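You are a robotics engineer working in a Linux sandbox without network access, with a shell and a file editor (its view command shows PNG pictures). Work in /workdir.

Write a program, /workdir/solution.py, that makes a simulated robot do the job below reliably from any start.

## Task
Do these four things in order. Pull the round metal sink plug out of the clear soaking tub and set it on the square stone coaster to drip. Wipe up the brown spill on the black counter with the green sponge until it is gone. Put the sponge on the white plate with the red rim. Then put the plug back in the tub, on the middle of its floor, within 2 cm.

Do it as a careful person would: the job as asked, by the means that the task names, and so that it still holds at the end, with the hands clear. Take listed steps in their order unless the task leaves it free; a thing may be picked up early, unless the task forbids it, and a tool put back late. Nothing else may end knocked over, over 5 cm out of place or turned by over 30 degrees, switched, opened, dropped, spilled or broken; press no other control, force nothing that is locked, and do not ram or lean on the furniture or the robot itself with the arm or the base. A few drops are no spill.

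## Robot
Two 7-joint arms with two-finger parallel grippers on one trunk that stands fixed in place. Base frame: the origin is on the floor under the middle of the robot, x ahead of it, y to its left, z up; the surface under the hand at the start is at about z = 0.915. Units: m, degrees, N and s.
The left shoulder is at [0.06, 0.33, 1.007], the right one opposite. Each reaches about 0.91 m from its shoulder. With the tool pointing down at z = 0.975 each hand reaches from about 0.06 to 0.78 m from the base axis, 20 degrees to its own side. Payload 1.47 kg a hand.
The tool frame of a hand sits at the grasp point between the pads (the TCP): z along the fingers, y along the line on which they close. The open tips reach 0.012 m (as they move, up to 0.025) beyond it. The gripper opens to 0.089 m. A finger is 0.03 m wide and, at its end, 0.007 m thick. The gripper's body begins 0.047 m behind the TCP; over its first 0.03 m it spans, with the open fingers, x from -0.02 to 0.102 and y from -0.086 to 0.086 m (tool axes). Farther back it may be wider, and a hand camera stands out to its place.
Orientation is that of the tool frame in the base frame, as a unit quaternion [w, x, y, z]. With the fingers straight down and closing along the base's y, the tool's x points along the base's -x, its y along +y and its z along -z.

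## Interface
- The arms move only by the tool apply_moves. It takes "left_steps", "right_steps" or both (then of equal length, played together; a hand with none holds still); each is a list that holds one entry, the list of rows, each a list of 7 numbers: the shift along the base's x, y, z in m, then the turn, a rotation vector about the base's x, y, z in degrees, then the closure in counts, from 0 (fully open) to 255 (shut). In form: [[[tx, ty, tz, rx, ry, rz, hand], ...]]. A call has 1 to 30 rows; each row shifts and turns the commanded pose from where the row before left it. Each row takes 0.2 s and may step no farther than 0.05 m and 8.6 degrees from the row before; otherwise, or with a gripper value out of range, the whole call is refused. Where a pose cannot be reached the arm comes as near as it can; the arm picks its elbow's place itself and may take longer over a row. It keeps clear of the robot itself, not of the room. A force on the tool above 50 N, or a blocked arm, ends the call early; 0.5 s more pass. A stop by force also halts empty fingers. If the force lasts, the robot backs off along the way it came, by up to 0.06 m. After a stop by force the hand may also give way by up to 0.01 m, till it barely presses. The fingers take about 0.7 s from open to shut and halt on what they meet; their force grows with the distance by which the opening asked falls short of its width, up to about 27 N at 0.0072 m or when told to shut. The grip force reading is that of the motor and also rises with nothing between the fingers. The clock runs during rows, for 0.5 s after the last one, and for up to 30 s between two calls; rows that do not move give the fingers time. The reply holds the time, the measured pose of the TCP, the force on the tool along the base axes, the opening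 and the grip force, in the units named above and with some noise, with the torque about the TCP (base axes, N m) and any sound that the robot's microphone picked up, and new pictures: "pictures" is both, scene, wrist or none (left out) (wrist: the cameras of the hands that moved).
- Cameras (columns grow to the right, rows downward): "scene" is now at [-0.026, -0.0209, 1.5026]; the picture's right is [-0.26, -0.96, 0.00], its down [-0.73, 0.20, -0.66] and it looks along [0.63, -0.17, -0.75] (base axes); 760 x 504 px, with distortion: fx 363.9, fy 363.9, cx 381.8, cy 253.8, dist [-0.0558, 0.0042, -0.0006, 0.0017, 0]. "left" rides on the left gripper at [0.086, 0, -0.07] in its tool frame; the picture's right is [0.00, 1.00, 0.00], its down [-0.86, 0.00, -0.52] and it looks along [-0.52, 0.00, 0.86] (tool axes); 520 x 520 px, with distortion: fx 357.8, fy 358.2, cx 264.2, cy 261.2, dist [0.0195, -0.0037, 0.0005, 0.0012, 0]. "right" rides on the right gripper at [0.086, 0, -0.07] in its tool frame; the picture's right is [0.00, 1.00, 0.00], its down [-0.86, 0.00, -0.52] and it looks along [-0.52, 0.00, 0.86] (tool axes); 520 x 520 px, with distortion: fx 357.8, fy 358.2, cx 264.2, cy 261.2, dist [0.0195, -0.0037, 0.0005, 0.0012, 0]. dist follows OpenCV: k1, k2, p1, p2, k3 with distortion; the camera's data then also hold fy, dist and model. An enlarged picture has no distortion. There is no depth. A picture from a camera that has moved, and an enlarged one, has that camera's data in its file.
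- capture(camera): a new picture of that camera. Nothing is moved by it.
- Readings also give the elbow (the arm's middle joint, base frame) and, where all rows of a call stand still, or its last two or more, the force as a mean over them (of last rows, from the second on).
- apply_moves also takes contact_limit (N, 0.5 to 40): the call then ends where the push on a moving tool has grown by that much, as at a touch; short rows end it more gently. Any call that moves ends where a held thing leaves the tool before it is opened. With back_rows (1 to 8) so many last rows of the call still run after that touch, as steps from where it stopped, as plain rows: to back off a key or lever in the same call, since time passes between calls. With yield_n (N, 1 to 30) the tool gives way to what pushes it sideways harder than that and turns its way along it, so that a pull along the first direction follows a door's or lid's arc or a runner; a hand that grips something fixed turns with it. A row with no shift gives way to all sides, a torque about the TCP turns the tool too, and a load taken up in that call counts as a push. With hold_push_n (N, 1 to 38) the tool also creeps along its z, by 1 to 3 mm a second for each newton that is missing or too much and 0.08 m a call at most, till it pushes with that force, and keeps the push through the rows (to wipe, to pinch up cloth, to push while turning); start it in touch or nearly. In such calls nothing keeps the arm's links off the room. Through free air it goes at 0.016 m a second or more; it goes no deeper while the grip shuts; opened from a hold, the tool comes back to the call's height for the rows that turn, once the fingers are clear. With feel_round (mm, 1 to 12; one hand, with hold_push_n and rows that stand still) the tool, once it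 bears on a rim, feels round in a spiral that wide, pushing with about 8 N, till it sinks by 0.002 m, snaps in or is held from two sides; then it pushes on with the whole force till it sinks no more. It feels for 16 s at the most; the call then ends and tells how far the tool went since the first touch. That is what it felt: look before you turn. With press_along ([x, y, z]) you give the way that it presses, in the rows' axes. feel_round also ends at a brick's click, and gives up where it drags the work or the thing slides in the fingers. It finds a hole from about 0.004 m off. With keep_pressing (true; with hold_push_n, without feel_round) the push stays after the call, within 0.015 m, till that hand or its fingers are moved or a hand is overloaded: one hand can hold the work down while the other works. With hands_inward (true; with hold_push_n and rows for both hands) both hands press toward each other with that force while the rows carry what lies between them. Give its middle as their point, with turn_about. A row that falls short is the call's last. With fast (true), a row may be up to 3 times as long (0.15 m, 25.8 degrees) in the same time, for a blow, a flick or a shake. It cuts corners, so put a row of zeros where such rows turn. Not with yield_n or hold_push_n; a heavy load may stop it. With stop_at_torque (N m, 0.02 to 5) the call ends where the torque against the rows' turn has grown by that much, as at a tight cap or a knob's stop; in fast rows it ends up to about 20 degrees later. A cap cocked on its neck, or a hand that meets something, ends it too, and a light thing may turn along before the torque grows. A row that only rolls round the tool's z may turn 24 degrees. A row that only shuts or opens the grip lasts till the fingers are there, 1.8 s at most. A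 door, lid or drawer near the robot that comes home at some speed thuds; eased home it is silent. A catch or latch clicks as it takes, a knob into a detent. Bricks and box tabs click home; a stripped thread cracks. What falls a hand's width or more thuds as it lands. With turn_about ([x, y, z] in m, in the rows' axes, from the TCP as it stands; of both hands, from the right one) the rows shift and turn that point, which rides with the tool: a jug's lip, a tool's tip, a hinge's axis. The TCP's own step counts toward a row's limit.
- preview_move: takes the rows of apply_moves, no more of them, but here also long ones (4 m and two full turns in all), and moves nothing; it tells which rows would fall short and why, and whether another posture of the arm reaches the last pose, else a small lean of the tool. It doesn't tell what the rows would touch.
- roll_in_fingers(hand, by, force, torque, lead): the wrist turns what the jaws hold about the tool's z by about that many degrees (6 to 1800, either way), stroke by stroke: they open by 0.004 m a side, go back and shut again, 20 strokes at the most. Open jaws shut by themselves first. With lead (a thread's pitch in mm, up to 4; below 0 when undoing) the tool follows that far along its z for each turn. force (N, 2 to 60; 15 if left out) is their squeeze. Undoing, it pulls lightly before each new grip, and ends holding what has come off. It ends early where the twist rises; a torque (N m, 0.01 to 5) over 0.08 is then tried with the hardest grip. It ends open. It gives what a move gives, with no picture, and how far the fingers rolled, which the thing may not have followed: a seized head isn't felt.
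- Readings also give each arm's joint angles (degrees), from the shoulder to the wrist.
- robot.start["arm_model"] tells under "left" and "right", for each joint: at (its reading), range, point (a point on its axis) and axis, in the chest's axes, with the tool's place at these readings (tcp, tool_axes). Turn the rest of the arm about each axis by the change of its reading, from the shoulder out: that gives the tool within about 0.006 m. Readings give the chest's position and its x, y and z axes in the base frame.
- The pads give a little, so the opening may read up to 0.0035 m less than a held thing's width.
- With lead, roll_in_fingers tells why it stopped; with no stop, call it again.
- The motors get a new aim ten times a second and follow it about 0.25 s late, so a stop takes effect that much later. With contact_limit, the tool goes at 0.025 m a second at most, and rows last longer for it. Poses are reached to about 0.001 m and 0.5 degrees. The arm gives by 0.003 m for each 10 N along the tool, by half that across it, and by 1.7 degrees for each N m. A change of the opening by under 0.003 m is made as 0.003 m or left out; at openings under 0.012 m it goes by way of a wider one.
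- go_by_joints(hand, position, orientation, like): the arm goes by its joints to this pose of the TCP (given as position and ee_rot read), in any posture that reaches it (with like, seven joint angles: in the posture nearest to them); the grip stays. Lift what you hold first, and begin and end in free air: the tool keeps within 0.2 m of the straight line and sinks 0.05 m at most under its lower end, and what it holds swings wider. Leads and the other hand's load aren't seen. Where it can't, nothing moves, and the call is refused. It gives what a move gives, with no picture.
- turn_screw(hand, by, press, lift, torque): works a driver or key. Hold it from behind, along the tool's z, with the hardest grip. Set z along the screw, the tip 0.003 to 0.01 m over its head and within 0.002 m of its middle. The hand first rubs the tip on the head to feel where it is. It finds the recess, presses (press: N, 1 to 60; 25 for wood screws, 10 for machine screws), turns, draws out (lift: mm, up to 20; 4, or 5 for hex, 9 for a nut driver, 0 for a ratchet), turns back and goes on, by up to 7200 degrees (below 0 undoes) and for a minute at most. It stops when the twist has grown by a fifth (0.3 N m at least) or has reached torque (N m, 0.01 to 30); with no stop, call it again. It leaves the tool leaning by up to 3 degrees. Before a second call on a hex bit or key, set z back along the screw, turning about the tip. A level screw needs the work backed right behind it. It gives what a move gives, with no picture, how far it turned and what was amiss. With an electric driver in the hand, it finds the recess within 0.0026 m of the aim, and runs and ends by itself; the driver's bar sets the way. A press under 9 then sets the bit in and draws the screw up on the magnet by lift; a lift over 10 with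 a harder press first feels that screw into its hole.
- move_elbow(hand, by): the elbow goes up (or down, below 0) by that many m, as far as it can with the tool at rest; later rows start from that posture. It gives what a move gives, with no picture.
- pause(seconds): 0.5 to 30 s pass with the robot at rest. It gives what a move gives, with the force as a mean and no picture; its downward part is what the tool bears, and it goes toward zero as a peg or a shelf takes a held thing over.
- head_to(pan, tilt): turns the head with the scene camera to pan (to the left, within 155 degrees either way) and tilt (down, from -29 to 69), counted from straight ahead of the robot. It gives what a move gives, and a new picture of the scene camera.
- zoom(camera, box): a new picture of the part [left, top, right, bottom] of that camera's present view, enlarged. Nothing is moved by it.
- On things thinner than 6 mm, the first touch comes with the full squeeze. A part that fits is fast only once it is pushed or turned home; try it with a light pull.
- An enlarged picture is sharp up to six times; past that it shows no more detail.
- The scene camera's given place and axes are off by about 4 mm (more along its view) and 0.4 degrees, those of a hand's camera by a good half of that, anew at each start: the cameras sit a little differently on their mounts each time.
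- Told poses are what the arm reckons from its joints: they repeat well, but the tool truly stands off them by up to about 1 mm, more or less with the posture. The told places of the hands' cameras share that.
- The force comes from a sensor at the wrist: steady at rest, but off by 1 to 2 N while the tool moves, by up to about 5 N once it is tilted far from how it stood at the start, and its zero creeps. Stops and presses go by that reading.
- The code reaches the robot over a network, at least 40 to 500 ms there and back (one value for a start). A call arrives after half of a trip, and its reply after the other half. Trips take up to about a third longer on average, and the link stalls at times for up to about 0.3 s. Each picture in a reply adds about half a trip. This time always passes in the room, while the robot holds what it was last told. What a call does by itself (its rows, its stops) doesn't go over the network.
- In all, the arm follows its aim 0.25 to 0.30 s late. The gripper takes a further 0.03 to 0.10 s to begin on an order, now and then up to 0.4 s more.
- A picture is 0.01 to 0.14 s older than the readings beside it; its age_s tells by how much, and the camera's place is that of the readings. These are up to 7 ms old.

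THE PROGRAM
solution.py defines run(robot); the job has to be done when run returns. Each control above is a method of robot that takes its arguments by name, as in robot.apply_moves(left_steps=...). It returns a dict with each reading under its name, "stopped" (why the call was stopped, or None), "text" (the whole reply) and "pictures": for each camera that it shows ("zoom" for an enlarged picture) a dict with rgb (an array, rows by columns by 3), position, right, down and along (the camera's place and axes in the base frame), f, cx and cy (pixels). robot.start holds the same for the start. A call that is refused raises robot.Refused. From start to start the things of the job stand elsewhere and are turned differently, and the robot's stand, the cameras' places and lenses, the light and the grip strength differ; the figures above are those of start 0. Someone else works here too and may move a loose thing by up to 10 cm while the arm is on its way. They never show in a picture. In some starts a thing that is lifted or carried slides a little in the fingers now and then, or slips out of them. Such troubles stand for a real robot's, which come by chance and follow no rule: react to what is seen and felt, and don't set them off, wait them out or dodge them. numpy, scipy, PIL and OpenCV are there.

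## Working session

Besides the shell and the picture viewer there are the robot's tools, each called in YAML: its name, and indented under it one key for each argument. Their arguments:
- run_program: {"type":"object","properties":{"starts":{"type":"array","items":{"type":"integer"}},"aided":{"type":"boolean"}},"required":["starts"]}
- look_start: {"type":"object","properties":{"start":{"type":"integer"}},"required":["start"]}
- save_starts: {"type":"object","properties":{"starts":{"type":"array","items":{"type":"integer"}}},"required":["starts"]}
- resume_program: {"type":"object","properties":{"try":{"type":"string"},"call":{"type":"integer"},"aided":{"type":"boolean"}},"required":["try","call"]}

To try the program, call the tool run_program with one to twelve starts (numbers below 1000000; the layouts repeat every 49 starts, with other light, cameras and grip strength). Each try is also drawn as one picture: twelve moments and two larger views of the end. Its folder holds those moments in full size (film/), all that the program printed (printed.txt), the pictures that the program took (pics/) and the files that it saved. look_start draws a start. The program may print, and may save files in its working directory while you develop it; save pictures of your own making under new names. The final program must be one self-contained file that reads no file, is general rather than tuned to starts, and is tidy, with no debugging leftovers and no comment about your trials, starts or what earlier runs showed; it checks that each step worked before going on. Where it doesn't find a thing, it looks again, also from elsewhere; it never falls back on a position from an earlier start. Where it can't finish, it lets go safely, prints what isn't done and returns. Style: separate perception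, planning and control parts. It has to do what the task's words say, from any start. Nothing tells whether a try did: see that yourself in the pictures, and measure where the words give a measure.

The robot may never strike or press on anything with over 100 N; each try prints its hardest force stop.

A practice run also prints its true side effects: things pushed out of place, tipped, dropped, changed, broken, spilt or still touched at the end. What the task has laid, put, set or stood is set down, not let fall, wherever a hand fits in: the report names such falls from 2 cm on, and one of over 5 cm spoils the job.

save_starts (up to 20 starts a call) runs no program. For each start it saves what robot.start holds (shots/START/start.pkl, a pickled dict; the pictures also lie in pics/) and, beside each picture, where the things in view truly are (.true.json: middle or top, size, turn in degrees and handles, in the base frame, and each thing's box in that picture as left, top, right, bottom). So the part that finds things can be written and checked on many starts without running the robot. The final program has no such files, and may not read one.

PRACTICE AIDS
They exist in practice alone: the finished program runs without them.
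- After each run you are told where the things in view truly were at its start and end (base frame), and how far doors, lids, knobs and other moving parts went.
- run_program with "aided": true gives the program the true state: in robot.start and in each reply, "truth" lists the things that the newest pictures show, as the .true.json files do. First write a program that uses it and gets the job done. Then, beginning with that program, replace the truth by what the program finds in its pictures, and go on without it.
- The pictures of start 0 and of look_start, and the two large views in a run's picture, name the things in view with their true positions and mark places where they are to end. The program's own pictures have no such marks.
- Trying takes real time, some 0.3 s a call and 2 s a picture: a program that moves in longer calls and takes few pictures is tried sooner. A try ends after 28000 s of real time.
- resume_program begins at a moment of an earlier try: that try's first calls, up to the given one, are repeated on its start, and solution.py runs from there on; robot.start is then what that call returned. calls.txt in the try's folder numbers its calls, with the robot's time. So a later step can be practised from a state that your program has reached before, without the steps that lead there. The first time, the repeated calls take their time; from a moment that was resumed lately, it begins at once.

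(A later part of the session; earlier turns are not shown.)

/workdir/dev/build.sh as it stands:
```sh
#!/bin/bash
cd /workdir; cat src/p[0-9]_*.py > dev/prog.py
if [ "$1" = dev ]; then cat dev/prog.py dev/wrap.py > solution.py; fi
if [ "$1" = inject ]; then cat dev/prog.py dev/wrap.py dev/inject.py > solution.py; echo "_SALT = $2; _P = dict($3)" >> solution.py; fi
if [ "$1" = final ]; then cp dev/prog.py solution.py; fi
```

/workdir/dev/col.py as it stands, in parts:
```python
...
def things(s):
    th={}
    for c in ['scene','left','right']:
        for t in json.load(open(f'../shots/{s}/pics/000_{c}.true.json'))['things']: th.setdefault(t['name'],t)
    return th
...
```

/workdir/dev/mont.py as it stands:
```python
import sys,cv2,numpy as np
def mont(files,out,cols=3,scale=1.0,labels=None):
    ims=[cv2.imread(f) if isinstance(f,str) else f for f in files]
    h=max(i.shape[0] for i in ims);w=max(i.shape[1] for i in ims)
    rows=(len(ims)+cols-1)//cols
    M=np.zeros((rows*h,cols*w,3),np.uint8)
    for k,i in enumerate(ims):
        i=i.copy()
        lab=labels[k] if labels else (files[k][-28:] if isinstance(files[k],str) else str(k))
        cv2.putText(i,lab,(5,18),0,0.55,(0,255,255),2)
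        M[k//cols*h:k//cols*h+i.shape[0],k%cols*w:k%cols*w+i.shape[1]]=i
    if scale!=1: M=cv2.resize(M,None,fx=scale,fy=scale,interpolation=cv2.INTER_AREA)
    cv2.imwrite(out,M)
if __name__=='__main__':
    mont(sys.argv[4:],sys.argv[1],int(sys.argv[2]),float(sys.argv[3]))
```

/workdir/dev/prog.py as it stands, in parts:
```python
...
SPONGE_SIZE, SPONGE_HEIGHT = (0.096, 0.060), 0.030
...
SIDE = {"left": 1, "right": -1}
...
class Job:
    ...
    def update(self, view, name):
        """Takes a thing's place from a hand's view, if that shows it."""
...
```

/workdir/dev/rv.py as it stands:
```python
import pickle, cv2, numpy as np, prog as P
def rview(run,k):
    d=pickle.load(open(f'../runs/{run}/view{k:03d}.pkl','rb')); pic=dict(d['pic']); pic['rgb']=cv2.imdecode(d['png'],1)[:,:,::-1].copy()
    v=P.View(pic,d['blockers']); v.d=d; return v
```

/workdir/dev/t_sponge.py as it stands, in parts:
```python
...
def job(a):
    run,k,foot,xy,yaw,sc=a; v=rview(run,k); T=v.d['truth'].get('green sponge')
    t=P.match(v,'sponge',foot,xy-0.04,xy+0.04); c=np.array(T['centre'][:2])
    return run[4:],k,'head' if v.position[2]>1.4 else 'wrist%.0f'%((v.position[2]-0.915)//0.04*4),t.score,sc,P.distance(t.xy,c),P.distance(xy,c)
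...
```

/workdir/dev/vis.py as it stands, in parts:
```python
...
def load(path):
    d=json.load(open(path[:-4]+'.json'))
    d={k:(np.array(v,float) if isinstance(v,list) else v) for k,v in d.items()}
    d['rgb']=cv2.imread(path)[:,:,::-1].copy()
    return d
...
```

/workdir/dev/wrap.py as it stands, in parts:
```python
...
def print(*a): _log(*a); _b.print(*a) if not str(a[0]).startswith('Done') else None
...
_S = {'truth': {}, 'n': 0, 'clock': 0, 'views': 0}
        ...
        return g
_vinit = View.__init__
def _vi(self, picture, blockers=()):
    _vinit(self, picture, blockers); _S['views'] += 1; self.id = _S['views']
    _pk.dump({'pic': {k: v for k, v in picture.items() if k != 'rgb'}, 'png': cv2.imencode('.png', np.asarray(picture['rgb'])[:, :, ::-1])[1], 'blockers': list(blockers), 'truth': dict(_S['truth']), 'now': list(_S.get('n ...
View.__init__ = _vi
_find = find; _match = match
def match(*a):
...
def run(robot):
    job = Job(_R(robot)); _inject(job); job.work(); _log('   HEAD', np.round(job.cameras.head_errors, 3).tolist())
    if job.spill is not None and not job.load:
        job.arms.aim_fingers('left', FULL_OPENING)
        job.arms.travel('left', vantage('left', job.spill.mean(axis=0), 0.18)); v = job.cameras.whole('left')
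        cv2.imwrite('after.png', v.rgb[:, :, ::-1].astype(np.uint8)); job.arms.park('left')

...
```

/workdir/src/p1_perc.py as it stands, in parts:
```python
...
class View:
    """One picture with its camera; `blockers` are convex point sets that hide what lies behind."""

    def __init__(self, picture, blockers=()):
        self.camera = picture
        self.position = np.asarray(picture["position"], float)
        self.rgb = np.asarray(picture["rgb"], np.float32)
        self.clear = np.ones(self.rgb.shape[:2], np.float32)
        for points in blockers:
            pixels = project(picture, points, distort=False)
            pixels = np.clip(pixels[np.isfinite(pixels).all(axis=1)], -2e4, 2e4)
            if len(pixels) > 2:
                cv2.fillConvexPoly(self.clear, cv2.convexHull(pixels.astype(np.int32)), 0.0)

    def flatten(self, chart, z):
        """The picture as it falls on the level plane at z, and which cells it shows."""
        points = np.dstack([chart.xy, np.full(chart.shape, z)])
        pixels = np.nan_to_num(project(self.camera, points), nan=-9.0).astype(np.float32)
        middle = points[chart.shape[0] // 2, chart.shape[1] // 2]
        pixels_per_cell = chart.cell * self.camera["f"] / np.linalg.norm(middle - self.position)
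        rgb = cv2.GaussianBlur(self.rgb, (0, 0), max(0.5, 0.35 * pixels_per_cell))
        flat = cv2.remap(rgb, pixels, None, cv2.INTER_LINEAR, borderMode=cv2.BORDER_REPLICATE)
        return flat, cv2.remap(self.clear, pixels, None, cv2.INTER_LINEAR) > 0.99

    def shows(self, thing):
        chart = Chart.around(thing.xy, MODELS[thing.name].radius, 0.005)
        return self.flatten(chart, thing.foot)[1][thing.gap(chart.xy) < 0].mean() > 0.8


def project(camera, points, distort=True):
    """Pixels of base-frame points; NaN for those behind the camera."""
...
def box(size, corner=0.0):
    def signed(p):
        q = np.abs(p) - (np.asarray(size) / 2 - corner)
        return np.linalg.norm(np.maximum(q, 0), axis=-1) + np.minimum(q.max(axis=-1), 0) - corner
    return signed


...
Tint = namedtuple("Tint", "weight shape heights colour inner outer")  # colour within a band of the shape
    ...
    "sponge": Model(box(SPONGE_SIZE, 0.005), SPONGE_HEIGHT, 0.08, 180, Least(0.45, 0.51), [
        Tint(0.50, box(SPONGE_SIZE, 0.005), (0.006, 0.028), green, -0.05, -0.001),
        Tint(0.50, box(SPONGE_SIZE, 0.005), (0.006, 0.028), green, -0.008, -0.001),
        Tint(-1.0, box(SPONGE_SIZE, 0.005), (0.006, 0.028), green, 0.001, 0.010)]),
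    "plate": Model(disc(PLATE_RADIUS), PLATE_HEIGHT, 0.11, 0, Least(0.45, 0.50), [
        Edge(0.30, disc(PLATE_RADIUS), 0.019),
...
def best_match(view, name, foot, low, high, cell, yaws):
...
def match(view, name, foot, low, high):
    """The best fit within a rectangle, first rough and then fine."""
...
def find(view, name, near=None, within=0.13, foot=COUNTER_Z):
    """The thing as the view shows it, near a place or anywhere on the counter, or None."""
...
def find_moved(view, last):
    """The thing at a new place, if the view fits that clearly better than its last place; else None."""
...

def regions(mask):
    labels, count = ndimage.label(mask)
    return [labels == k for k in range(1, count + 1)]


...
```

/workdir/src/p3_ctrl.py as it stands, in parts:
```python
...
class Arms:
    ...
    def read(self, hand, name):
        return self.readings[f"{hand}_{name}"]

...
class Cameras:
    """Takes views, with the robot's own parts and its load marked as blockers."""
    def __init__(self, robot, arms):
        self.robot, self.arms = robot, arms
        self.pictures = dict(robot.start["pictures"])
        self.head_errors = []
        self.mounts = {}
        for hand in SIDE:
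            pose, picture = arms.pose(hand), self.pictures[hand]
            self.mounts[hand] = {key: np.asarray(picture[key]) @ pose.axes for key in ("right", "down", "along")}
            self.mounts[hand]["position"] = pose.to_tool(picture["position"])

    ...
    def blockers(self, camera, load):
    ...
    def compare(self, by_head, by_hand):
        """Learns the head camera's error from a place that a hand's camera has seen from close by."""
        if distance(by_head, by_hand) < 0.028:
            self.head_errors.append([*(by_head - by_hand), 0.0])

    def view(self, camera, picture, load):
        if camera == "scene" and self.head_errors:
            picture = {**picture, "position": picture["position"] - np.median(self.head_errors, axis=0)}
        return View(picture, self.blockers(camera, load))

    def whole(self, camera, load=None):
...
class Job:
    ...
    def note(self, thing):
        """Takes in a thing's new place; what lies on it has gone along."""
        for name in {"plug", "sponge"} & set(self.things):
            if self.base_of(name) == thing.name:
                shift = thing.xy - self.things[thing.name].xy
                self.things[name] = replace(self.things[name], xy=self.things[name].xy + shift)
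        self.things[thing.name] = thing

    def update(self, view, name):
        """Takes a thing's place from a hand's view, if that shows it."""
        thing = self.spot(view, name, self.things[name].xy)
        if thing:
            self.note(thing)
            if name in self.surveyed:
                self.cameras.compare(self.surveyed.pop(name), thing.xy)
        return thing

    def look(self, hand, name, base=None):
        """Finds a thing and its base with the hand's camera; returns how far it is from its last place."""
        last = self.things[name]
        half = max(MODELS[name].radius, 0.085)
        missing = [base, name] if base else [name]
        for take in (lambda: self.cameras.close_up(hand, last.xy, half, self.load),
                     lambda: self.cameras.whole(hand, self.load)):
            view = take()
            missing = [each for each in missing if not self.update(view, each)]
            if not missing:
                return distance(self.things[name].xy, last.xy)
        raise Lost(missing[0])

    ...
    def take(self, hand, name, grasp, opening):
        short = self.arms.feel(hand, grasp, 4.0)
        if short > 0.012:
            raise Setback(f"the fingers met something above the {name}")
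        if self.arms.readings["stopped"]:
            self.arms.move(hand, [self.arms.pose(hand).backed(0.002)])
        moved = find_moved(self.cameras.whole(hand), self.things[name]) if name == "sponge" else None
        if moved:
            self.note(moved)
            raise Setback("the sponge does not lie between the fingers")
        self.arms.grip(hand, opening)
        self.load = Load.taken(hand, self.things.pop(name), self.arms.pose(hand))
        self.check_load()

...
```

```bash
cd /workdir/dev; cat t_gm.py; grep -v '^  #' ../runs/012_start76/log.txt | head -80; grep -n 'sponge' ../runs/012_start76/printed.txt | head
```

```text
from rv import *
from mont import mont
import sys
ims=[];labs=[]
def old(rgb):
    r,g,b=np.moveaxis(rgb,-1,0); return P.ramp((g-np.maximum(r,b))/(g+1),0.05,0.14)*P.ramp(g,28,45)
for a in sys.argv[1:]:
    run,k=a.split(':'); v=rview(run,int(k)); T=v.d['truth']['green sponge']; c=np.array(T['centre'][:2])
    ch=P.Chart.around(c,0.09,0.0009); out=P.box(P.SPONGE_SIZE)(P.turned(ch.xy-c,-90)); edge=np.abs(out)<0.0005; row=[]
    fl=[v.flatten(ch,0.915+h) for h in (0.006,0.028)]
    for im in [np.clip(fl[0][0]*1.3,0,255),np.clip(fl[1][0]*1.3,0,255)]+[np.dstack([f(fl[0][0]),f(fl[1][0]),0.5*~(fl[0][1]&fl[1][1])])*255 for f in (old,P.green)]:
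        im=im.copy(); im[edge]=(255,0,255); row.append(im[::-1,::-1,::-1].astype(np.uint8))
    ims.append(np.hstack(row).copy()); labs.append(a[4:])
mont(ims,'m1.png',2,1.0,labs)
   SURVEY plate [0.321, -0.213] score 0.86 err [5, 2]
   SURVEY coaster [0.229, 0.196] score 0.97 err [3, -2]
   SURVEY sponge [0.679, 0.229] score 0.72 err [-1, -1]
   SURVEY tub [0.504, 0.054] score 0.43 err [4, 0]
   FIND v2 tub near None foot 0.915 -> [0.504, 0.06] yaw 90 score 0.89 err [4, 6] 
   FIND v3 plug near [0.504, 0.06] foot 0.919 -> [0.507, 0.053] yaw 0 score 0.49 err [7, -1] 
Done: finding the things.
   INJECT belief tub [-0.022 -0.036]
   FIND v4 tub near [0.482, 0.024] foot 0.915 -> [0.498, 0.054] yaw 90 score 0.90 err [-2, 0] 
   FIND v4 plug near [0.501, 0.046] foot 0.919 -> [0.496, 0.05] yaw 0 score 0.77 err [-4, -4] 
   FIND v5 tub near [0.498, 0.054] foot 0.915 -> [0.499, 0.052] yaw 90 score 0.89 err [-1, -2] 
   FIND v5 plug near [0.497, 0.048] foot 0.919 -> [0.496, 0.051] yaw 0 score 0.79 err [-4, -3] 
   FIND v6 plug near [0.496, 0.051] foot 0.919 -> [0.496, 0.05] yaw 0 score 0.70 err [-4, -4] 
   FIND v7 coaster near [0.229, 0.196] foot 0.915 -> [0.229, 0.196] yaw 84 score 0.97 err [3, -2] 
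   FIND v7 plate near [0.321, -0.213] foot 0.915 -> [0.32, -0.213] yaw 0 score 0.85 err [4, 2] 
   FIND v7 sponge near [0.679, 0.229] foot 0.915 -> [0.679, 0.231] yaw 87 score 0.72 err [-1, 1] 
   truth plug [0.499, 0.055, 0.933] -> [0.229, 0.2, 0.962] tilt 0
   FIND v8 coaster near [0.229, 0.196] foot 0.915 -> [0.226, 0.197] yaw 86 score 0.87 err [0, -1] 
   FIND v9 coaster near [0.226, 0.197] foot 0.915 -> [0.226, 0.196] yaw 84 score 0.94 err [0, -2] 
   FIND v9 plug near [0.226, 0.196] foot 0.924 -> [0.225, 0.2] yaw 0 score 0.52 err [-2, -3] 
Done: setting the plug on the coaster.
   INJECT belief sponge [0.065 0.03 ]
   FIND v11 sponge near [0.744, 0.259] foot 0.915 -> [0.68, 0.231] yaw 88 score 0.81 err [0, 1] 
   FIND v12 sponge near [0.68, 0.231] foot 0.915 -> [0.68, 0.227] yaw 88 score 0.77 err [0, -3] 
   FIND v13 sponge near [0.68, 0.227] foot 0.915 -> [0.679, 0.223] yaw 88 score 0.64 err [-1, -7] 
   FIND v14 sponge near [0.679, 0.223] foot 0.915 -> [0.693, 0.198] yaw 0 score 0.56 err [13, -32] 
Trying again: the sponge does not lie between the fingers.
   FIND v15 sponge near [0.693, 0.198] foot 0.915 -> [0.679, 0.231] yaw 88 score 0.72 err [-1, 1] 
   FIND v16 sponge near [0.679, 0.231] foot 0.915 -> [0.679, 0.227] yaw 92 score 0.77 err [-1, -3] 
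   FIND v17 sponge near [0.679, 0.227] foot 0.915 -> [0.678, 0.222] yaw 90 score 0.64 err [-2, -8] 
   FIND v18 sponge near [0.678, 0.222] foot 0.915 -> [0.694, 0.198] yaw 2 score 0.56 err [14, -32] 
Trying again: the sponge does not lie between the fingers.
   FIND v19 sponge near [0.694, 0.198] foot 0.915 -> [0.678, 0.23] yaw 90 score 0.71 err [-2, 0] 
   FIND v20 sponge near [0.678, 0.23] foot 0.915 -> [0.68, 0.228] yaw 90 score 0.76 err [0, -2] 
   FIND v21 sponge near [0.68, 0.228] foot 0.915 -> [0.679, 0.222] yaw 90 score 0.63 err [-1, -8] 
   FIND v22 sponge near [0.679, 0.222] foot 0.915 -> [0.693, 0.197] yaw 0 score 0.58 err [13, -33] 
Trying again: the sponge does not lie between the fingers.
   FIND v23 sponge near [0.693, 0.197] foot 0.915 -> [0.678, 0.231] yaw 90 score 0.71 err [-2, 1] 
   FIND v24 sponge near [0.678, 0.231] foot 0.915 -> [0.679, 0.227] yaw 90 score 0.77 err [-1, -3] 
   FIND v25 sponge near [0.679, 0.227] foot 0.915 -> [0.679, 0.224] yaw 93 score 0.65 err [-1, -6] 
   FIND v26 sponge near [0.679, 0.224] foot 0.915 -> [0.666, 0.196] yaw 0 score 0.56 err [-14, -34] 
Trying again: the sponge does not lie between the fingers.
   FIND v27 sponge near [0.666, 0.196] foot 0.915 -> [0.68, 0.23] yaw 90 score 0.75 err [0, 0] 
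   FIND v28 sponge near [0.68, 0.23] foot 0.915 -> [0.679, 0.227] yaw 88 score 0.76 err [-1, -3] 
   FIND v29 sponge near [0.679, 0.227] foot 0.915 -> [0.678, 0.222] yaw 90 score 0.65 err [-2, -8] 
   FIND v30 sponge near [0.678, 0.222] foot 0.915 -> [0.694, 0.198] yaw 2 score 0.57 err [14, -32] 
Trying again: the sponge does not lie between the fingers.
   FIND v31 sponge near [0.694, 0.198] foot 0.915 -> [0.679, 0.23] yaw 90 score 0.71 err [-1, 0] 
   FIND v32 sponge near [0.679, 0.23] foot 0.915 -> [0.68, 0.228] yaw 90 score 0.76 err [0, -2] 
   FIND v33 sponge near [0.68, 0.228] foot 0.915 -> [0.679, 0.222] yaw 88 score 0.64 err [-1, -8] 
   FIND v34 sponge near [0.679, 0.222] foot 0.915 -> [0.693, 0.197] yaw 0 score 0.57 err [13, -33] 
Trying again: the sponge does not lie between the fingers.
   FIND v35 sponge near [0.693, 0.197] foot 0.915 -> [0.678, 0.231] yaw 90 score 0.72 err [-2, 1] 
   FIND v36 sponge near [0.678, 0.231] foot 0.915 -> [0.679, 0.227] yaw 90 score 0.77 err [-1, -3] 
   FIND v37 sponge near [0.679, 0.227] foot 0.915 -> [0.679, 0.224] yaw 93 score 0.64 err [-1, -6] 
   FIND v38 sponge near [0.679, 0.224] foot 0.915 -> [0.666, 0.196] yaw 0 score 0.55 err [-14, -34] 
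Trying again: the sponge does not lie between the fingers.
   FIND v39 sponge near [0.666, 0.196] foot 0.915 -> [0.68, 0.23] yaw 90 score 0.74 err [0, 0] 
   FIND v40 sponge near [0.68, 0.23] foot 0.915 -> [0.679, 0.227] yaw 88 score 0.76 err [-1, -3] 
   FIND v41 sponge near [0.679, 0.227] foot 0.915 -> [0.68, 0.225] yaw 88 score 0.65 err [0, -5] 
   FIND v42 sponge near [0.68, 0.225] foot 0.915 -> [0.682, 0.213] yaw 88 score 0.54 err [2, -17] 
Trying again: the sponge does not lie between the fingers.
   FIND v43 sponge near [0.682, 0.213] foot 0.915 -> [0.679, 0.229] yaw 88 score 0.75 err [-1, -1] 
   FIND v44 sponge near [0.679, 0.229] foot 0.915 -> [0.678, 0.222] yaw 90 score 0.65 err [-2, -8] 
   FIND v45 sponge near [0.678, 0.222] foot 0.915 -> [0.694, 0.198] yaw 0 score 0.58 err [14, -32] 
Trying again: the sponge does not lie between the fingers.
   FIND v46 sponge near [0.694, 0.198] foot 0.915 -> [0.678, 0.23] yaw 90 score 0.71 err [-2, 0] 
   FIND v47 sponge near [0.678, 0.23] foot 0.915 -> [0.68, 0.228] yaw 90 score 0.79 err [0, -2] 
   FIND v48 sponge near [0.68, 0.228] foot 0.915 -> [0.679, 0.222] yaw 90 score 0.63 err [-1, -8] 
   FIND v49 sponge near [0.679, 0.222] foot 0.915 -> [0.694, 0.197] yaw 0 score 0.58 err [14, -33] 
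Trying again: the sponge does not lie between the fingers.
   FIND v50 sponge near [0.694, 0.197] foot 0.915 -> [0.678, 0.231] yaw 90 score 0.71 err [-2, 1] 
   FIND v51 sponge near [0.678, 0.231] foot 0.915 -> [0.679, 0.227] yaw 90 score 0.77 err [-1, -3] 
   FIND v52 sponge near [0.679, 0.227] foot 0.915 -> [0.679, 0.223] yaw 88 score 0.64 err [-1, -7] 
   FIND v53 sponge near [0.679, 0.223] foot 0.915 -> [0.693, 0.198] yaw 0 score 0.57 err [13, -32] 
Trying again: the sponge does not lie between the fingers.
   FIND v54 sponge near [0.693, 0.198] foot 0.915 -> [0.679, 0.231] yaw 88 score 0.71 err [-1, 1] 
   FIND v55 sponge near [0.679, 0.231] foot 0.915 -> [0.679, 0.227] yaw 88 score 0.77 err [-1, -3] 
   FIND v56 sponge near [0.679, 0.227] foot 0.915 -> [0.678, 0.222] yaw 90 score 0.65 err [-2, -8] 
   FIND v57 sponge near [0.678, 0.222] foot 0.915 -> [0.694, 0.197] yaw 0 score 0.58 err [14, -33] 
1:Trying again: the sponge does not lie between the fingers.
2:Trying again: the sponge does not lie between the fingers.
3:Trying again: the sponge does not lie between the fingers.
4:Trying again: the sponge does not lie between the fingers.
5:Trying again: the sponge does not lie between the fingers.
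6:Trying again: the sponge does not lie between the fingers.
7:Trying again: the sponge does not lie between the fingers.
8:Trying again: the sponge does not lie between the fingers.
9:Trying again: the sponge does not lie between the fingers.
10:Trying again: the sponge does not lie between the fingers.
```

```bash
cd /workdir/dev; cat showv.py; python showv.py 4 0.8 012_start76:11,12,13,14 008_start27:10,11,12,13 ; ls ../runs/012_start76 | head -20;  ls ../runs/012_start76/pics | head -30; grep -n 'sponge' ../runs/008_start27/log.txt | head
```

```text
import sys
from rv import *
from mont import mont
ims=[];labs=[]
for a in sys.argv[3:]:
    run,ks=a.split(':')
    for k in ks.split(','):
        v=rview(run,int(k)); im=v.rgb.copy(); e=cv2.Canny((v.clear*255).astype(np.uint8),50,100)>0; im[e]=(255,0,255)
        s=480/max(im.shape[:2]); ims.append(cv2.resize(im[:,:,::-1].astype(np.uint8),None,fx=s,fy=s,interpolation=cv2.INTER_AREA)); labs.append(run+' v'+k)
mont(ims,'m1.png',int(sys.argv[1]),float(sys.argv[2]),labs)
after.png
calls.txt
film
film.png
log.txt
pics
printed.txt
solution.py
view001.pkl
view002.pkl
view003.pkl
view004.pkl
view005.pkl
view006.pkl
view007.pkl
view008.pkl
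view009.pkl
view010.pkl
view011.pkl
view012.pkl
000_left.json
000_left.png
000_right.json
000_right.png
000_scene.json
000_scene.png
003_scene.json
003_scene.png
006_left.json
006_left.png
007_zoom.json
007_zoom.png
012_zoom.json
012_zoom.png
014_zoom.json
014_zoom.png
017_zoom.json
017_zoom.png
022_scene.json
022_scene.png
026_zoom.json
026_zoom.png
032_zoom.json
032_zoom.png
036_left.json
036_left.png
039_zoom.json
039_zoom.png
041_zoom.json
041_zoom.pnggrep: ../runs/008_start27/log.txt: No such file or directory
```

View /workdir/dev/m1.png

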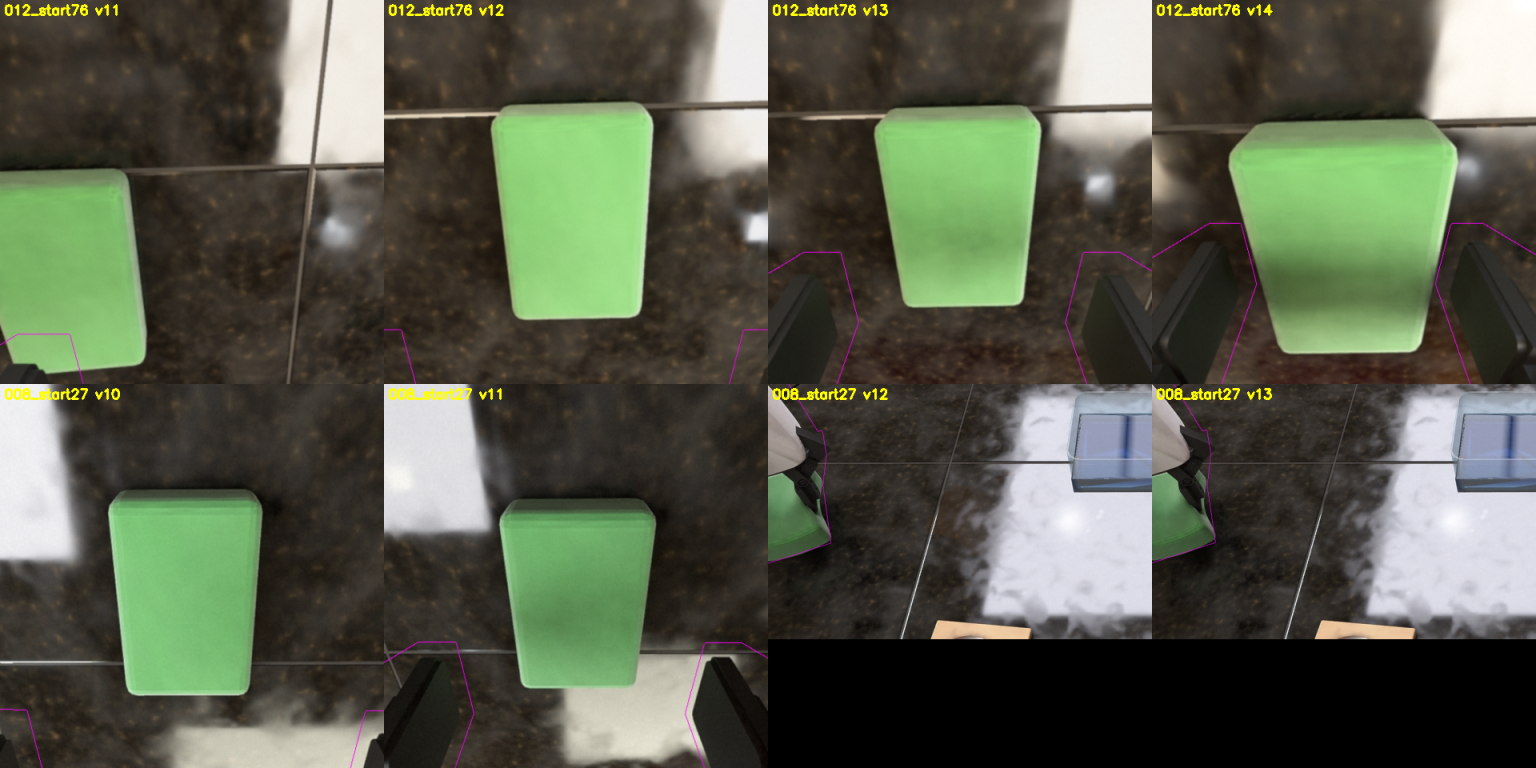

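```bash
cd /workdir/dev; cat > t_along.py <<'E'
import sys,glob,os,pickle
from rv import *
from multiprocessing import Pool
TN={'plug': 'plug', 'tub': 'soak tub', 'coaster': 'travertine coaster', 'sponge': 'green sponge', 'plate': 'side plate'}
import re
def one(run):
    out=[]
    seen=set()
    for line in open(f'../runs/{run}/log.txt'):
        m=re.match(r'\s+FIND v(\d+) (\w+) near .* foot ([\d.]+) -> \[(.*?), (.*?)\] yaw (-?\d+) score ([\d.]+)',line)
        if not m or 'MISS' in line: continue
        k,name,foot,x,y,yaw,sc=int(m[1]),m[2],float(m[3]),float(m[4]),float(m[5]),float(m[6]),float(m[7])
        if k>int(sys.argv[2]): break
        v=rview(run,k)
        if v.position[2]>1.4: continue
        T=v.d['truth'].get(TN[name]); c=np.array((T.get('centre') or T.get('top'))[:2])
        if name=='sponge' and k<15: yaw=-90
        res=[]
        for a in np.arange(-0.016,0.0161,0.004):
            pic=dict(v.camera); pic['position']=np.array(pic['position'])+a*np.array(pic['along'])
            w=P.View.__new__(P.View); w.__dict__.update(v.__dict__); w.camera=pic; w.position=pic['position']
            t=P.best_match(w,name,foot,c-0.012,c+0.012,0.001,[yaw]); res.append((t.score,a,t.xy-c))
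        b=max(res,key=lambda r:r[0]); z=res[4]
        out.append('  v%d %-7s h%.2f best %+.0f score %.2f (at 0: %.2f) err %s (at 0 %s)'%(k,name,v.position[2]-0.915,b[1]*1000,b[0],z[0],np.round(b[2]*1000).astype(int),np.round(z[2]*1000).astype(int)))
    return run+'\n'+'\n'.join(out)
runs=[os.path.basename(r) for g in sys.argv[1].split(',') for r in sorted(glob.glob('../runs/'+g))]
with Pool(2) as p:
    for o in p.imap(one,runs): print(o)
E
time python t_along.py '012_start7[3168]' 14
```

```text
012_start71
  v3 tub     h0.22 best +12 score 0.73 (at 0: 0.68) err [-2  0] (at 0 [-5  1])
  v3 plug    h0.22 best +4 score 0.72 (at 0: 0.69) err [-3  1] (at 0 [-3  1])
  v4 tub     h0.22 best +0 score 0.87 (at 0: 0.87) err [-2 -2] (at 0 [-2 -2])
  v4 plug    h0.22 best +4 score 0.70 (at 0: 0.68) err [-2 -1] (at 0 [-2 -1])
  v5 plug    h0.16 best +8 score 0.66 (at 0: 0.56) err [-4  0] (at 0 [-4  0])
  v7 coaster h0.14 best +0 score 0.88 (at 0: 0.88) err [ 2 -2] (at 0 [ 2 -2])
  v8 coaster h0.22 best +0 score 0.90 (at 0: 0.90) err [ 1 -2] (at 0 [ 1 -2])
  v8 plug    h0.22 best +4 score 0.64 (at 0: 0.61) err [-2 -1] (at 0 [-1 -1])
  v10 sponge  h0.20 best +8 score 0.97 (at 0: 0.94) err [2 0] (at 0 [2 0])
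  v11 sponge  h0.14 best +4 score 0.98 (at 0: 0.93) err [2 0] (at 0 [2 0])
  v12 sponge  h0.10 best +4 score 0.99 (at 0: 0.85) err [1 1] (at 0 [1 0])
  v13 sponge  h0.21 best +4 score 0.92 (at 0: 0.91) err [1 0] (at 0 [1 0])
  v14 sponge  h0.15 best +4 score 0.91 (at 0: 0.90) err [1 0] (at 0 [ 1 -1])
012_start73
  v2 tub     h0.32 best +8 score 0.92 (at 0: 0.81) err [-2  2] (at 0 [-2  1])
  v4 tub     h0.22 best +4 score 0.56 (at 0: 0.52) err [-3  4] (at 0 [-3  4])
  v4 plug    h0.22 best +12 score 0.65 (at 0: 0.54) err [-6  3] (at 0 [-4  0])
  v5 tub     h0.22 best +8 score 0.89 (at 0: 0.82) err [-4  2] (at 0 [-3  3])
  v5 plug    h0.22 best +8 score 0.72 (at 0: 0.66) err [-5  4] (at 0 [-3  3])
  v6 plug    h0.16 best +8 score 0.63 (at 0: 0.53) err [-5  5] (at 0 [-3  4])
  v8 coaster h0.14 best +4 score 0.83 (at 0: 0.76) err [-2  2] (at 0 [-2  1])
  v9 coaster h0.14 best +4 score 0.86 (at 0: 0.82) err [-2  2] (at 0 [-1  3])
  v10 coaster h0.22 best +4 score 0.98 (at 0: 0.97) err [-2  2] (at 0 [-1  2])
  v10 plug    h0.22 best +8 score 0.61 (at 0: 0.55) err [-4  3] (at 0 [-2  2])
  v12 sponge  h0.21 best +8 score 0.96 (at 0: 0.90) err [ 0 -4] (at 0 [ 0 -4])
  v13 sponge  h0.15 best +8 score 0.95 (at 0: 0.83) err [ 0 -4] (at 0 [ 0 -5])
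  v14 sponge  h0.10 best +8 score 0.97 (at 0: 0.75) err [0 0] (at 0 [-1 -3])
012_start76
  v2 tub     h0.32 best +16 score 0.91 (at 0: 0.75) err [1 3] (at 0 [4 2])
  v4 tub     h0.22 best +0 score 0.89 (at 0: 0.89) err [-1 -1] (at 0 [-1 -1])
  v4 plug    h0.22 best -4 score 0.78 (at 0: 0.76) err [-3 -2] (at 0 [-4 -3])
  v5 tub     h0.22 best +0 score 0.89 (at 0: 0.89) err [-1 -2] (at 0 [-1 -2])
  v5 plug    h0.22 best +0 score 0.78 (at 0: 0.78) err [-4 -3] (at 0 [-4 -3])
  v6 plug    h0.16 best +0 score 0.68 (at 0: 0.68) err [-4 -3] (at 0 [-4 -3])
  v8 coaster h0.14 best -8 score 0.89 (at 0: 0.88) err [1 1] (at 0 [-1 -1])
  v9 coaster h0.22 best -8 score 0.98 (at 0: 0.92) err [ 0 -1] (at 0 [ 0 -2])
  v9 plug    h0.22 best -8 score 0.58 (at 0: 0.50) err [ 0 -1] (at 0 [-1 -2])
  v11 sponge  h0.21 best +16 score 0.98 (at 0: 0.80) err [ 4 -2] (at 0 [0 1])
  v12 sponge  h0.21 best +16 score 0.97 (at 0: 0.77) err [ 0 -4] (at 0 [-1 -3])
  v13 sponge  h0.15 best +16 score 0.97 (at 0: 0.64) err [ 0 -2] (at 0 [-2 -7])
  v14 sponge  h0.10 best +12 score 1.00 (at 0: 0.51) err [ 0 -1] (at 0 [-1  2])
012_start78
  v3 tub     h0.22 best +8 score 0.78 (at 0: 0.77) err [-4  2] (at 0 [-2  2])
  v3 plug    h0.22 best +4 score 0.69 (at 0: 0.67) err [-5  1] (at 0 [-5  0])
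  v4 tub     h0.22 best +4 score 0.84 (at 0: 0.84) err [-6  0] (at 0 [-4 -1])
  v4 plug    h0.22 best +4 score 0.69 (at 0: 0.69) err [-4  2] (at 0 [-4  2])
  v5 plug    h0.16 best +8 score 0.74 (at 0: 0.70) err [-7 -7] (at 0 [-7 -6])
  v6 tub     h0.22 best +4 score 0.80 (at 0: 0.79) err [-3  2] (at 0 [-2  1])
  v6 plug    h0.22 best +4 score 0.77 (at 0: 0.76) err [-5  2] (at 0 [-4  2])
  v7 plug    h0.16 best +4 score 0.74 (at 0: 0.69) err [-6  1] (at 0 [-6  1])
  v9 coaster h0.15 best -4 score 0.96 (at 0: 0.95) err [-1  0] (at 0 [-1  0])
  v10 coaster h0.23 best -4 score 0.98 (at 0: 0.97) err [-1  0] (at 0 [-1  0])
  v10 plug    h0.23 best +0 score 0.63 (at 0: 0.63) err [-3  1] (at 0 [-3  1])
  v12 sponge  h0.21 best +8 score 0.98 (at 0: 0.88) err [-1 -3] (at 0 [-1 -2])
  v13 sponge  h0.15 best +4 score 0.98 (at 0: 0.93) err [-1 -2] (at 0 [-1 -2])
  v14 sponge  h0.10 best +4 score 0.97 (at 0: 0.95) err [-1  1] (at 0 [-1 -1])
real	0m12.815s
user	0m23.495s
sys	0m0.131s
```

```bash
cd /workdir/dev; cat > t_along2.py <<'E'
import sys,glob,os,pickle,re
from rv import *
from multiprocessing import Pool
TN={'plug': 'plug', 'tub': 'soak tub', 'coaster': 'travertine coaster', 'sponge': 'green sponge', 'plate': 'side plate'}
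def one(run):
    out=[]; hand=None
    for line in open(f'../runs/{run}/log.txt'):
        m=re.match(r'\s+#\d+ t\d+ (\w) ',line)
        if m: hand=m[1]
        m=re.match(r'\s+FIND v(\d+) (\w+) near .* foot ([\d.]+) -> \[(.*?), (.*?)\] yaw (-?\d+) score ([\d.]+)',line)
        if not m or 'MISS' in line: continue
        k,name,foot,x,y,yaw,sc=int(m[1]),m[2],float(m[3]),float(m[4]),float(m[5]),float(m[6]),float(m[7])
        if k>40: break
        v=rview(run,k)
        if v.position[2]>1.4: continue
        c=np.array([x,y]); res=[]; A=np.arange(-0.021,0.0211,0.003)
        for a in A:
            pic=dict(v.camera); pic['position']=np.array(pic['position'])+a*np.array(pic['along'])
            w=P.View.__new__(P.View); w.__dict__.update(v.__dict__); w.camera=pic; w.position=pic['position']
            res.append(P.best_match(w,name,foot,c-0.008,c+0.008,0.001,[yaw]).score)
        out.append((run,hand,k,name,foot,v.position[2]-0.915,res))
    return out
runs=[os.path.basename(r) for g in sys.argv[1].split(',') for r in sorted(glob.glob('../runs/'+g))]
with Pool(2) as p: R=sum(p.map(one,runs),[])
pickle.dump(R,open('along.pkl','wb'))
E
time python t_along2.py '011_*,012_*'; python - <<'E'
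import pickle,numpy as np,collections
R=pickle.load(open('/workdir/dev/along.pkl','rb')); A=np.arange(-21,21.1,3)
G=collections.defaultdict(list)
for run,hand,k,name,foot,h,res in R: G[run,hand].append((name,A[np.argmax(res)],h,foot))
for key,v in G.items(): print(key[0][4:],key[1],' '.join('%s%+d'%(n[:2] if n!='plate' else 'PL',a) for n,a,h,f in v))
B=collections.defaultdict(list)
for key,v in G.items():
    m=np.median([a for n,a,h,f in v])
    for n,a,h,f in v: B[n,f].append((a,a-m))
for n,v in sorted(B.items()): v=np.array(v); print(n,len(v),'abs %.1f sd %.1f  rel %.1f sd %.1f'%(v[:,0].mean(),v[:,0].std(),v[:,1].mean(),v[:,1].std()))
E
```

```text
start11 l tu+3 pl+0 pl+3 co-3 co-3 pl-3 sp+6 sp+3 sp+0 PL+0 PL+3 sp+0 co-6 pl-3 pl+0 tu+0 tu+3 pl+3 tu+0 pl+3 pl+6 tu+3 pl+0 pl+3 tu+0 tu+3 pl+0
start12 l tu+6 pl+3 pl+6 co+0 co-3 pl+0 sp+6 sp+6 sp+3 PL+3 PL+6 sp+0 co-3 pl+0 pl+3 tu+0 tu+0 pl+3 tu+3 pl+6 pl+9 tu-3 tu+0 pl+3
start13 l tu+3 pl+3 pl+6 co+0 co+0 pl+3 sp+9 sp+6 sp+3 PL+6 PL+6 sp+3 co+0 pl+0 pl+6 tu+3 tu+3 pl+6
start15 l tu+9 pl+6 pl+9 tu+3 pl+6 pl+9 co+0 co+0 pl+3 sp+9 sp+6 sp+6 sp+6 sp+3 sp+6 sp+3 PL+6 PL+6 sp+3 co+0 pl+3 pl+3 tu+3 tu+3 pl+6
start16 l tu+3 pl+3 pl+6 co-3 co-3 pl+3 sp+12 sp+6 sp+3 PL+3 PL+6 sp+6 co-3 pl+3 pl+3 tu+0 tu+3 pl+6
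start19 l tu+6 pl+6 pl+9 tu+3 pl+3 pl+9 co+3 co+0 pl+6 sp+12 sp+9 sp+6 PL+6 PL+9 sp+6 co+0 pl+6 pl+6 tu+3 tu+6 pl+3
start20 l tu-3 pl-3 pl+0 co-6 co-6 pl-6 sp+6 sp+3 sp+0 sp+6 sp+3 sp+0 PL+0 PL+0 sp+0 co-6 pl+0 pl+0 tu-3 tu-3 pl+0
start21 l tu+6 pl+6 pl+9 co+0 co+0 pl+6 sp+9 sp+6 sp+3 PL+3 PL+6 sp+3 co+0 pl+6 pl+3 tu+6 tu+6 pl+6
start28 l tu+3 pl+0 pl+0 co-3 co-6 pl-6 sp+6 sp+3 sp+0 PL+0 PL+0 sp+0 co-6 pl-6 pl-3 tu-3 tu+0 pl+0 tu+0 pl+0 pl+3 tu-6 tu-3 pl+0
start29 l tu+3 tu+3 pl+3 pl+3 co-3 co-3 pl+3 sp+6 sp+3 sp+0 sp+6 sp+6 sp+0 PL+0 PL+3 sp+0 co-3 pl+0 pl+0 tu+0 tu+3 pl+6
start6 l tu+3 pl+0 pl+3 co-3 co-3 pl+0 sp+0 sp+0 sp+0 PL+0 PL+3 sp+0 co-3 pl+0 pl-3 tu+0 tu-3 pl+0
start7 l tu+3 pl+0 pl+3 co-6 co-3 pl+0 sp+9 sp+6 sp+3 PL+0 PL+3 sp+3 co-3 pl+0 pl+3 tu-3 tu+0 pl+3 tu+3 pl+0 pl+3 tu+0 tu+0 pl+0
start49 l tu+3 pl+6 pl+6 co+0 co+0 pl+6 sp+9 sp+9 sp+9 sp+3 PL+6 PL+6 sp+3 co+0 pl+3 co+0 pl+6 pl+3 co+0 pl+6 pl+3 tu+3 tu+6 pl+6
start50 l tu+6 pl+6 pl+9 co+0 co+0 pl+6 sp+12 sp+9 sp+6 sp+15 sp+9 sp+6 PL+6 PL+6 sp+9 co+0 pl+0 co+0 pl+6 pl+3 tu+3 tu+6 pl+6
start52 r tu+3 pl+0 pl+3 tu+3 pl+3 pl+3 co-3 co-3 pl-6 co-3 pl-3 pl-3 tu+3 tu+0 pl+3
start52 l sp+12 sp+9 sp+6 sp+9 sp+9 sp+6 PL+3 PL+6 sp+6
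start53 l tu+6 tu+0 pl+3 pl+6 co-3 co-3 pl-3 sp+9 sp+6 sp+3 PL+3 PL+3 sp+6 co-3 pl+0 co-3 pl+0 pl+6 tu+0 tu-3 tu+3 pl+3
start58 l tu+3 tu+0 pl+0 pl+0 co-3 co-6 pl-3 sp+0 sp+6 sp+3 sp+0 sp+6 sp+3 sp+0 PL+0 PL+3 sp+3 co-6 pl-6 pl+0 tu-3 tu+0 pl+0
start63 l tu+3 pl-6 pl+0 tu-3 tu-3 pl+0 pl+0 co-6 co-6 pl-3 sp+3 sp+0 sp+3 sp+3 sp+0 sp+0 sp+0 sp+0 sp+0 PL+0 PL+0 sp-3
start64 l tu+0 pl-6 tu+0 pl+3 pl+3 co-3 co-3 co-6 pl+0 sp+9 sp+3 sp+3 sp+0 sp+3 sp+3 sp+0 PL+0 PL+3 sp-3 co-3 pl+0 pl-3 tu+0 tu-3 pl+3
start69 l tu+6 pl+6 pl+15 tu+6 tu+3 pl+3 pl+9 tu+9 pl+6 pl+9 co+0 co+0 pl+6 sp+12 sp+9 sp+9 sp+6 sp+9 sp+9 sp+6 sp+6 sp+9 sp+6 PL+6 PL+6 sp+6 co+0 pl+6 pl+6 tu+3
start71 l tu+9 pl+3 tu+0 pl+3 pl+6 co+0 co+0 pl+6 sp+6 sp+6 sp+6 sp+3 sp+3 sp+3 PL+6 PL+6 sp+6 co+0 pl+3 co+0 pl+6 pl+3 tu+3 tu+6 pl+9
start73 l tu+9 tu+3 pl+12 tu+6 pl+9 pl+9 co+3 co+3 co+3 pl+6 sp+9 sp+9 sp+6 sp+9 sp+9 sp+9 PL+9 PL+9 sp+6 co+0 pl+3 co+3 pl+6 pl+9 tu+6 tu+9 pl+9
start76 l tu+15 sp+15 sp+18 sp+15 sp+6 sp+18 sp+15 sp+15 sp+6 sp+18 sp+15 sp+15 sp+6 sp+18 sp+15 sp+15 sp+6 sp+18 sp+15 sp+15 sp+6 sp+18 sp+15 sp+15 sp+6 sp+18 sp+15 sp+15 sp+6 sp+18 sp+15
start76 r tu+0 pl-6 tu+0 pl+0 pl+0 co-6 co-6 pl-9
start78 l tu+6 pl+3 tu+3 pl+3 pl+6 tu+3 pl+3 pl+6 co-3 co-3 pl+0 sp+9 sp+6 sp+3 sp+9 sp+6 sp+3 sp+9 sp+6 sp+3 PL+0 PL+3 sp+3 co-3 pl+3 pl+0 tu+3 tu+3 pl+6
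('coaster', 0.915) 78 abs -2.0 sd 2.5  rel -4.9 sd 1.5
('plate', 0.915) 46 abs 3.7 sd 2.8  rel 0.6 sd 1.7
('plug', 0.915) 2 abs 7.5 sd 7.5  rel 4.5 sd 4.5
('plug', 0.919) 100 abs 3.6 sd 3.5  rel 1.1 sd 2.1
('plug', 0.924) 75 abs 1.5 sd 3.9  rel -1.5 sd 2.4
('sponge', 0.915) 149 abs 7.0 sd 5.0  rel 1.4 sd 3.4
('sponge', 0.921) 23 abs 2.9 sd 3.1  rel -0.2 sd 2.3
('tub', 0.915) 100 abs 2.3 sd 3.4  rel -0.4 sd 2.5
real	3m43.236s
user	6m50.676s
sys	0m0.786s
```

```bash
cd /workdir; python - <<'E'
def sub(path, *pairs):
    s=open(path).read()
    for a,b in pairs:
        assert s.count(a)==1,(a,s.count(a)); s=s.replace(a,b)
    open(path,'w').write(s)
sub('src/p1_perc.py',
('''    """One picture with its camera; `blockers` are convex point sets that hide what lies behind."""

    def __init__(self, picture, blockers=()):
        self.camera = picture
        self.position = np.asarray(picture["position"], float)
        self.rgb = np.asarray(picture["rgb"], np.float32)
        self.clear = np.ones(self.rgb.shape[:2], np.float32)
        for points in blockers:
            pixels = project(picture, points, distort=False)
''','''    """One picture, from `offset` beside its told place; `blockers` are convex point sets that hide things."""

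    def __init__(self, picture, blockers=(), offset=0.0):
        self.picture, self.blockers = picture, blockers
        self.position = np.asarray(picture["position"], float) + offset
        self.camera = {**picture, "position": self.position}
        self.rgb = np.asarray(picture["rgb"], np.float32)
        self.clear = np.ones(self.rgb.shape[:2], np.float32)
        for points in blockers:
            pixels = project(self.camera, points, distort=False)
'''),
('''        Tint(0.50, box(SPONGE_SIZE, 0.005), (0.006, 0.028), green, -0.05, -0.001),
        Tint(0.50, box(SPONGE_SIZE, 0.005), (0.006, 0.028), green, -0.008, -0.001),
        Tint(-1.0, box(SPONGE_SIZE, 0.005), (0.006, 0.028), green, 0.001, 0.010)]),
''','''        Tint(0.50, box(SPONGE_SIZE, 0.005), (0.006, 0.028), green, -0.05, 0.0),
        Tint(0.50, box(SPONGE_SIZE, 0.005), (0.006, 0.028), green, -0.007, 0.0),
        Tint(-1.0, box(SPONGE_SIZE, 0.005), (0.006, 0.028), green, 0.002, 0.011)]),
'''),
('''def regions(mask):
''','''def depth_error(view, thing):
    """How much farther along its view than told the camera must be for the thing to look its size."""
    def fit(depth):
        trial = View(view.picture, view.blockers, depth * np.asarray(view.picture["along"]))
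        return best_match(trial, thing.name, thing.foot, thing.xy - 0.008, thing.xy + 0.008, 0.0012, [thing.yaw]).score

    return max(np.linspace(-0.018, 0.018, 13), key=fit)


def regions(mask):
'''))
sub('src/p3_ctrl.py',
('''        self.head_errors = []
        self.mounts = {}
''','''        self.head_errors = []
        self.depth_errors = {hand: [] for hand in SIDE}
        self.mounts = {}
'''),
('''            self.head_errors.append([*(by_head - by_hand), 0.0])

    def view(self, camera, picture, load):
        if camera == "scene" and self.head_errors:
            picture = {**picture, "position": picture["position"] - np.median(self.head_errors, axis=0)}
        return View(picture, self.blockers(camera, load))
''','''            self.head_errors.append([*(by_hand - by_head), 0.0])

    def gauge(self, hand, view, thing):
        """Learns the error of a hand's camera along its view from the size of a thing."""
        self.depth_errors[hand].append(depth_error(view, thing))

    def view(self, camera, picture, load):
        if camera == "scene":
            offset = np.median(self.head_errors or [0.0], axis=0)
        else:
            offset = np.median(self.depth_errors[camera] or [0.0]) * np.asarray(picture["along"])
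        return View(picture, self.blockers(camera, load), offset)
'''),
('''    def update(self, view, name):
''','''    def update(self, hand, view, name):
'''),
('''            self.note(thing)
            if name in self.surveyed:
''','''            self.note(thing)
            self.cameras.gauge(hand, view, thing)
            if name in self.surveyed:
'''),
('''if not self.update(view, each)]''','''if not self.update(hand, view, each)]'''),
('''        if moved:
            self.note(moved)
''','''        if moved and moved.score > 0.7:
            self.note(moved)
'''))
sub('dev/wrap.py',
('''_vinit = View.__init__
def _vi(self, picture, blockers=()):
    _vinit(self, picture, blockers); _S['views'] += 1; self.id = _S['views']
    _pk.dump({'pic': {k: v for k, v in picture.items() if k != 'rgb'}, 'png': cv2.imencode('.png', np.asarray(picture['rgb'])[:, :, ::-1])[1], 'blockers': list(blockers), 'truth': dict(_S['truth']), 'now': list(_S.get('now', {})), 'call': _S['n']}, open('view%03d.pkl' % self.id, 'wb'))
View.__init__ = _vi
''','''_cview = Cameras.view
def _vi(self, camera, picture, load):
    v = _cview(self, camera, picture, load); _S['views'] += 1; v.id = _S['views']
    _pk.dump({'camera': camera, 'told': picture['position'], 'pic': {k: x for k, x in v.camera.items() if k != 'rgb'}, 'png': cv2.imencode('.png', np.asarray(picture['rgb'])[:, :, ::-1])[1], 'blockers': list(v.blockers), 'truth': dict(_S['truth']), 'now': list(_S.get('now', {})), 'call': _S['n']}, open('view%03d.pkl' % v.id, 'wb'))
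    return v
Cameras.view = _vi
'''),
("np.round(job.cameras.head_errors, 3).tolist())","np.round(job.cameras.head_errors, 3).tolist(), {h: np.round(np.array(e) * 1000).astype(int).tolist() for h, e in job.cameras.depth_errors.items()})"))
E
dev/build.sh dev; cd dev; python lint.py; cat t_sponge.py; python - <<'E'
from rv import *
import time
v=rview('012_start76',11); t=P.find(v,'sponge',np.array([0.68,0.23])); print(t); t0=time.time(); d=P.depth_error(v,t); print(d,time.time()-t0)
for k in (12,13,14):
    v=rview('012_start76',k); w=P.View(v.picture,v.blockers,d*np.array(v.picture['along'])); t=P.find(w,'sponge',np.array([0.68,0.23])); print(t,P.depth_error(w,t), P.find_moved(w,t))
E
```

```text
undefined {}
unused ['run']
odd attrs []
long [] 1357 lines
import os; os.environ['OMP_NUM_THREADS']='1'; os.environ['OPENBLAS_NUM_THREADS']='1'
from rv import *
import pickle,sys,glob,re,multiprocessing as mp
cv2.setNumThreads(1)
def job(a):
    run,k,foot,xy,yaw,sc=a; v=rview(run,k); T=v.d['truth'].get('green sponge')
    t=P.match(v,'sponge',foot,xy-0.04,xy+0.04); c=np.array(T['centre'][:2])
    return run[4:],k,'head' if v.position[2]>1.4 else 'wrist%.0f'%((v.position[2]-0.915)//0.04*4),t.score,sc,P.distance(t.xy,c),P.distance(xy,c)
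if __name__=='__main__':
    J=[]
    for d in sorted(glob.glob('../runs/009_*')+glob.glob('../runs/01[12]_*')):
        for l in open(d+'/log.txt'):
            m=re.search(r'FIND v(\d+) sponge near (.*?) foot (\S+) -> \[(\S+), (\S+)\] yaw (\S+) score (\S+)',l)
            if m and 'MISS' not in l and '(old)' not in l and not ('76' in d and int(m[1])>18): J.append((os.path.basename(d),int(m[1]),float(m[3]),np.array([float(m[4]),float(m[5])]),float(m[6]),float(m[7])))
    with mp.Pool(2) as p: R=p.map(job,J,4)
    for cam in sorted({r[2] for r in R}):
        rs=[r for r in R if r[2]==cam]
        print(cam,len(rs),'lowest new:',' '.join('%.2f(%s v%d)'%(r[3],r[0],r[1]) for r in sorted(rs,key=lambda r:r[3])[:4]),'| old min %.2f'%min(r[4] for r in rs),'| err new max %.1f p90 %.1f old max %.1f p90 %.1f'%(1e3*max(r[5] for r in rs),1e3*np.percentile([r[5] for r in rs],90),1e3*max(r[6] for r in rs),1e3*np.percentile([r[6] for r in rs],90)))
Thing(name='sponge', xy=array([0.679, 0.229]), yaw=np.float64(88.5), foot=0.915, score=0.8660121262073517, doubt=0.0)
0.011999999999999997 0.4625988006591797
Thing(name='sponge', xy=array([0.6805, 0.226 ]), yaw=np.float64(90.0), foot=0.915, score=0.981030390234082, doubt=0.0) 0.008999999999999998 None
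Thing(name='sponge', xy=array([0.6805, 0.2275]), yaw=np.float64(90.0), foot=0.915, score=0.97549415868707, doubt=0.0) 0.011999999999999997 None
Thing(name='sponge', xy=array([0.6805, 0.229 ]), yaw=np.float64(90.0), foot=0.915, score=0.9610774872126058, doubt=0.0) 0.008999999999999998 None
```

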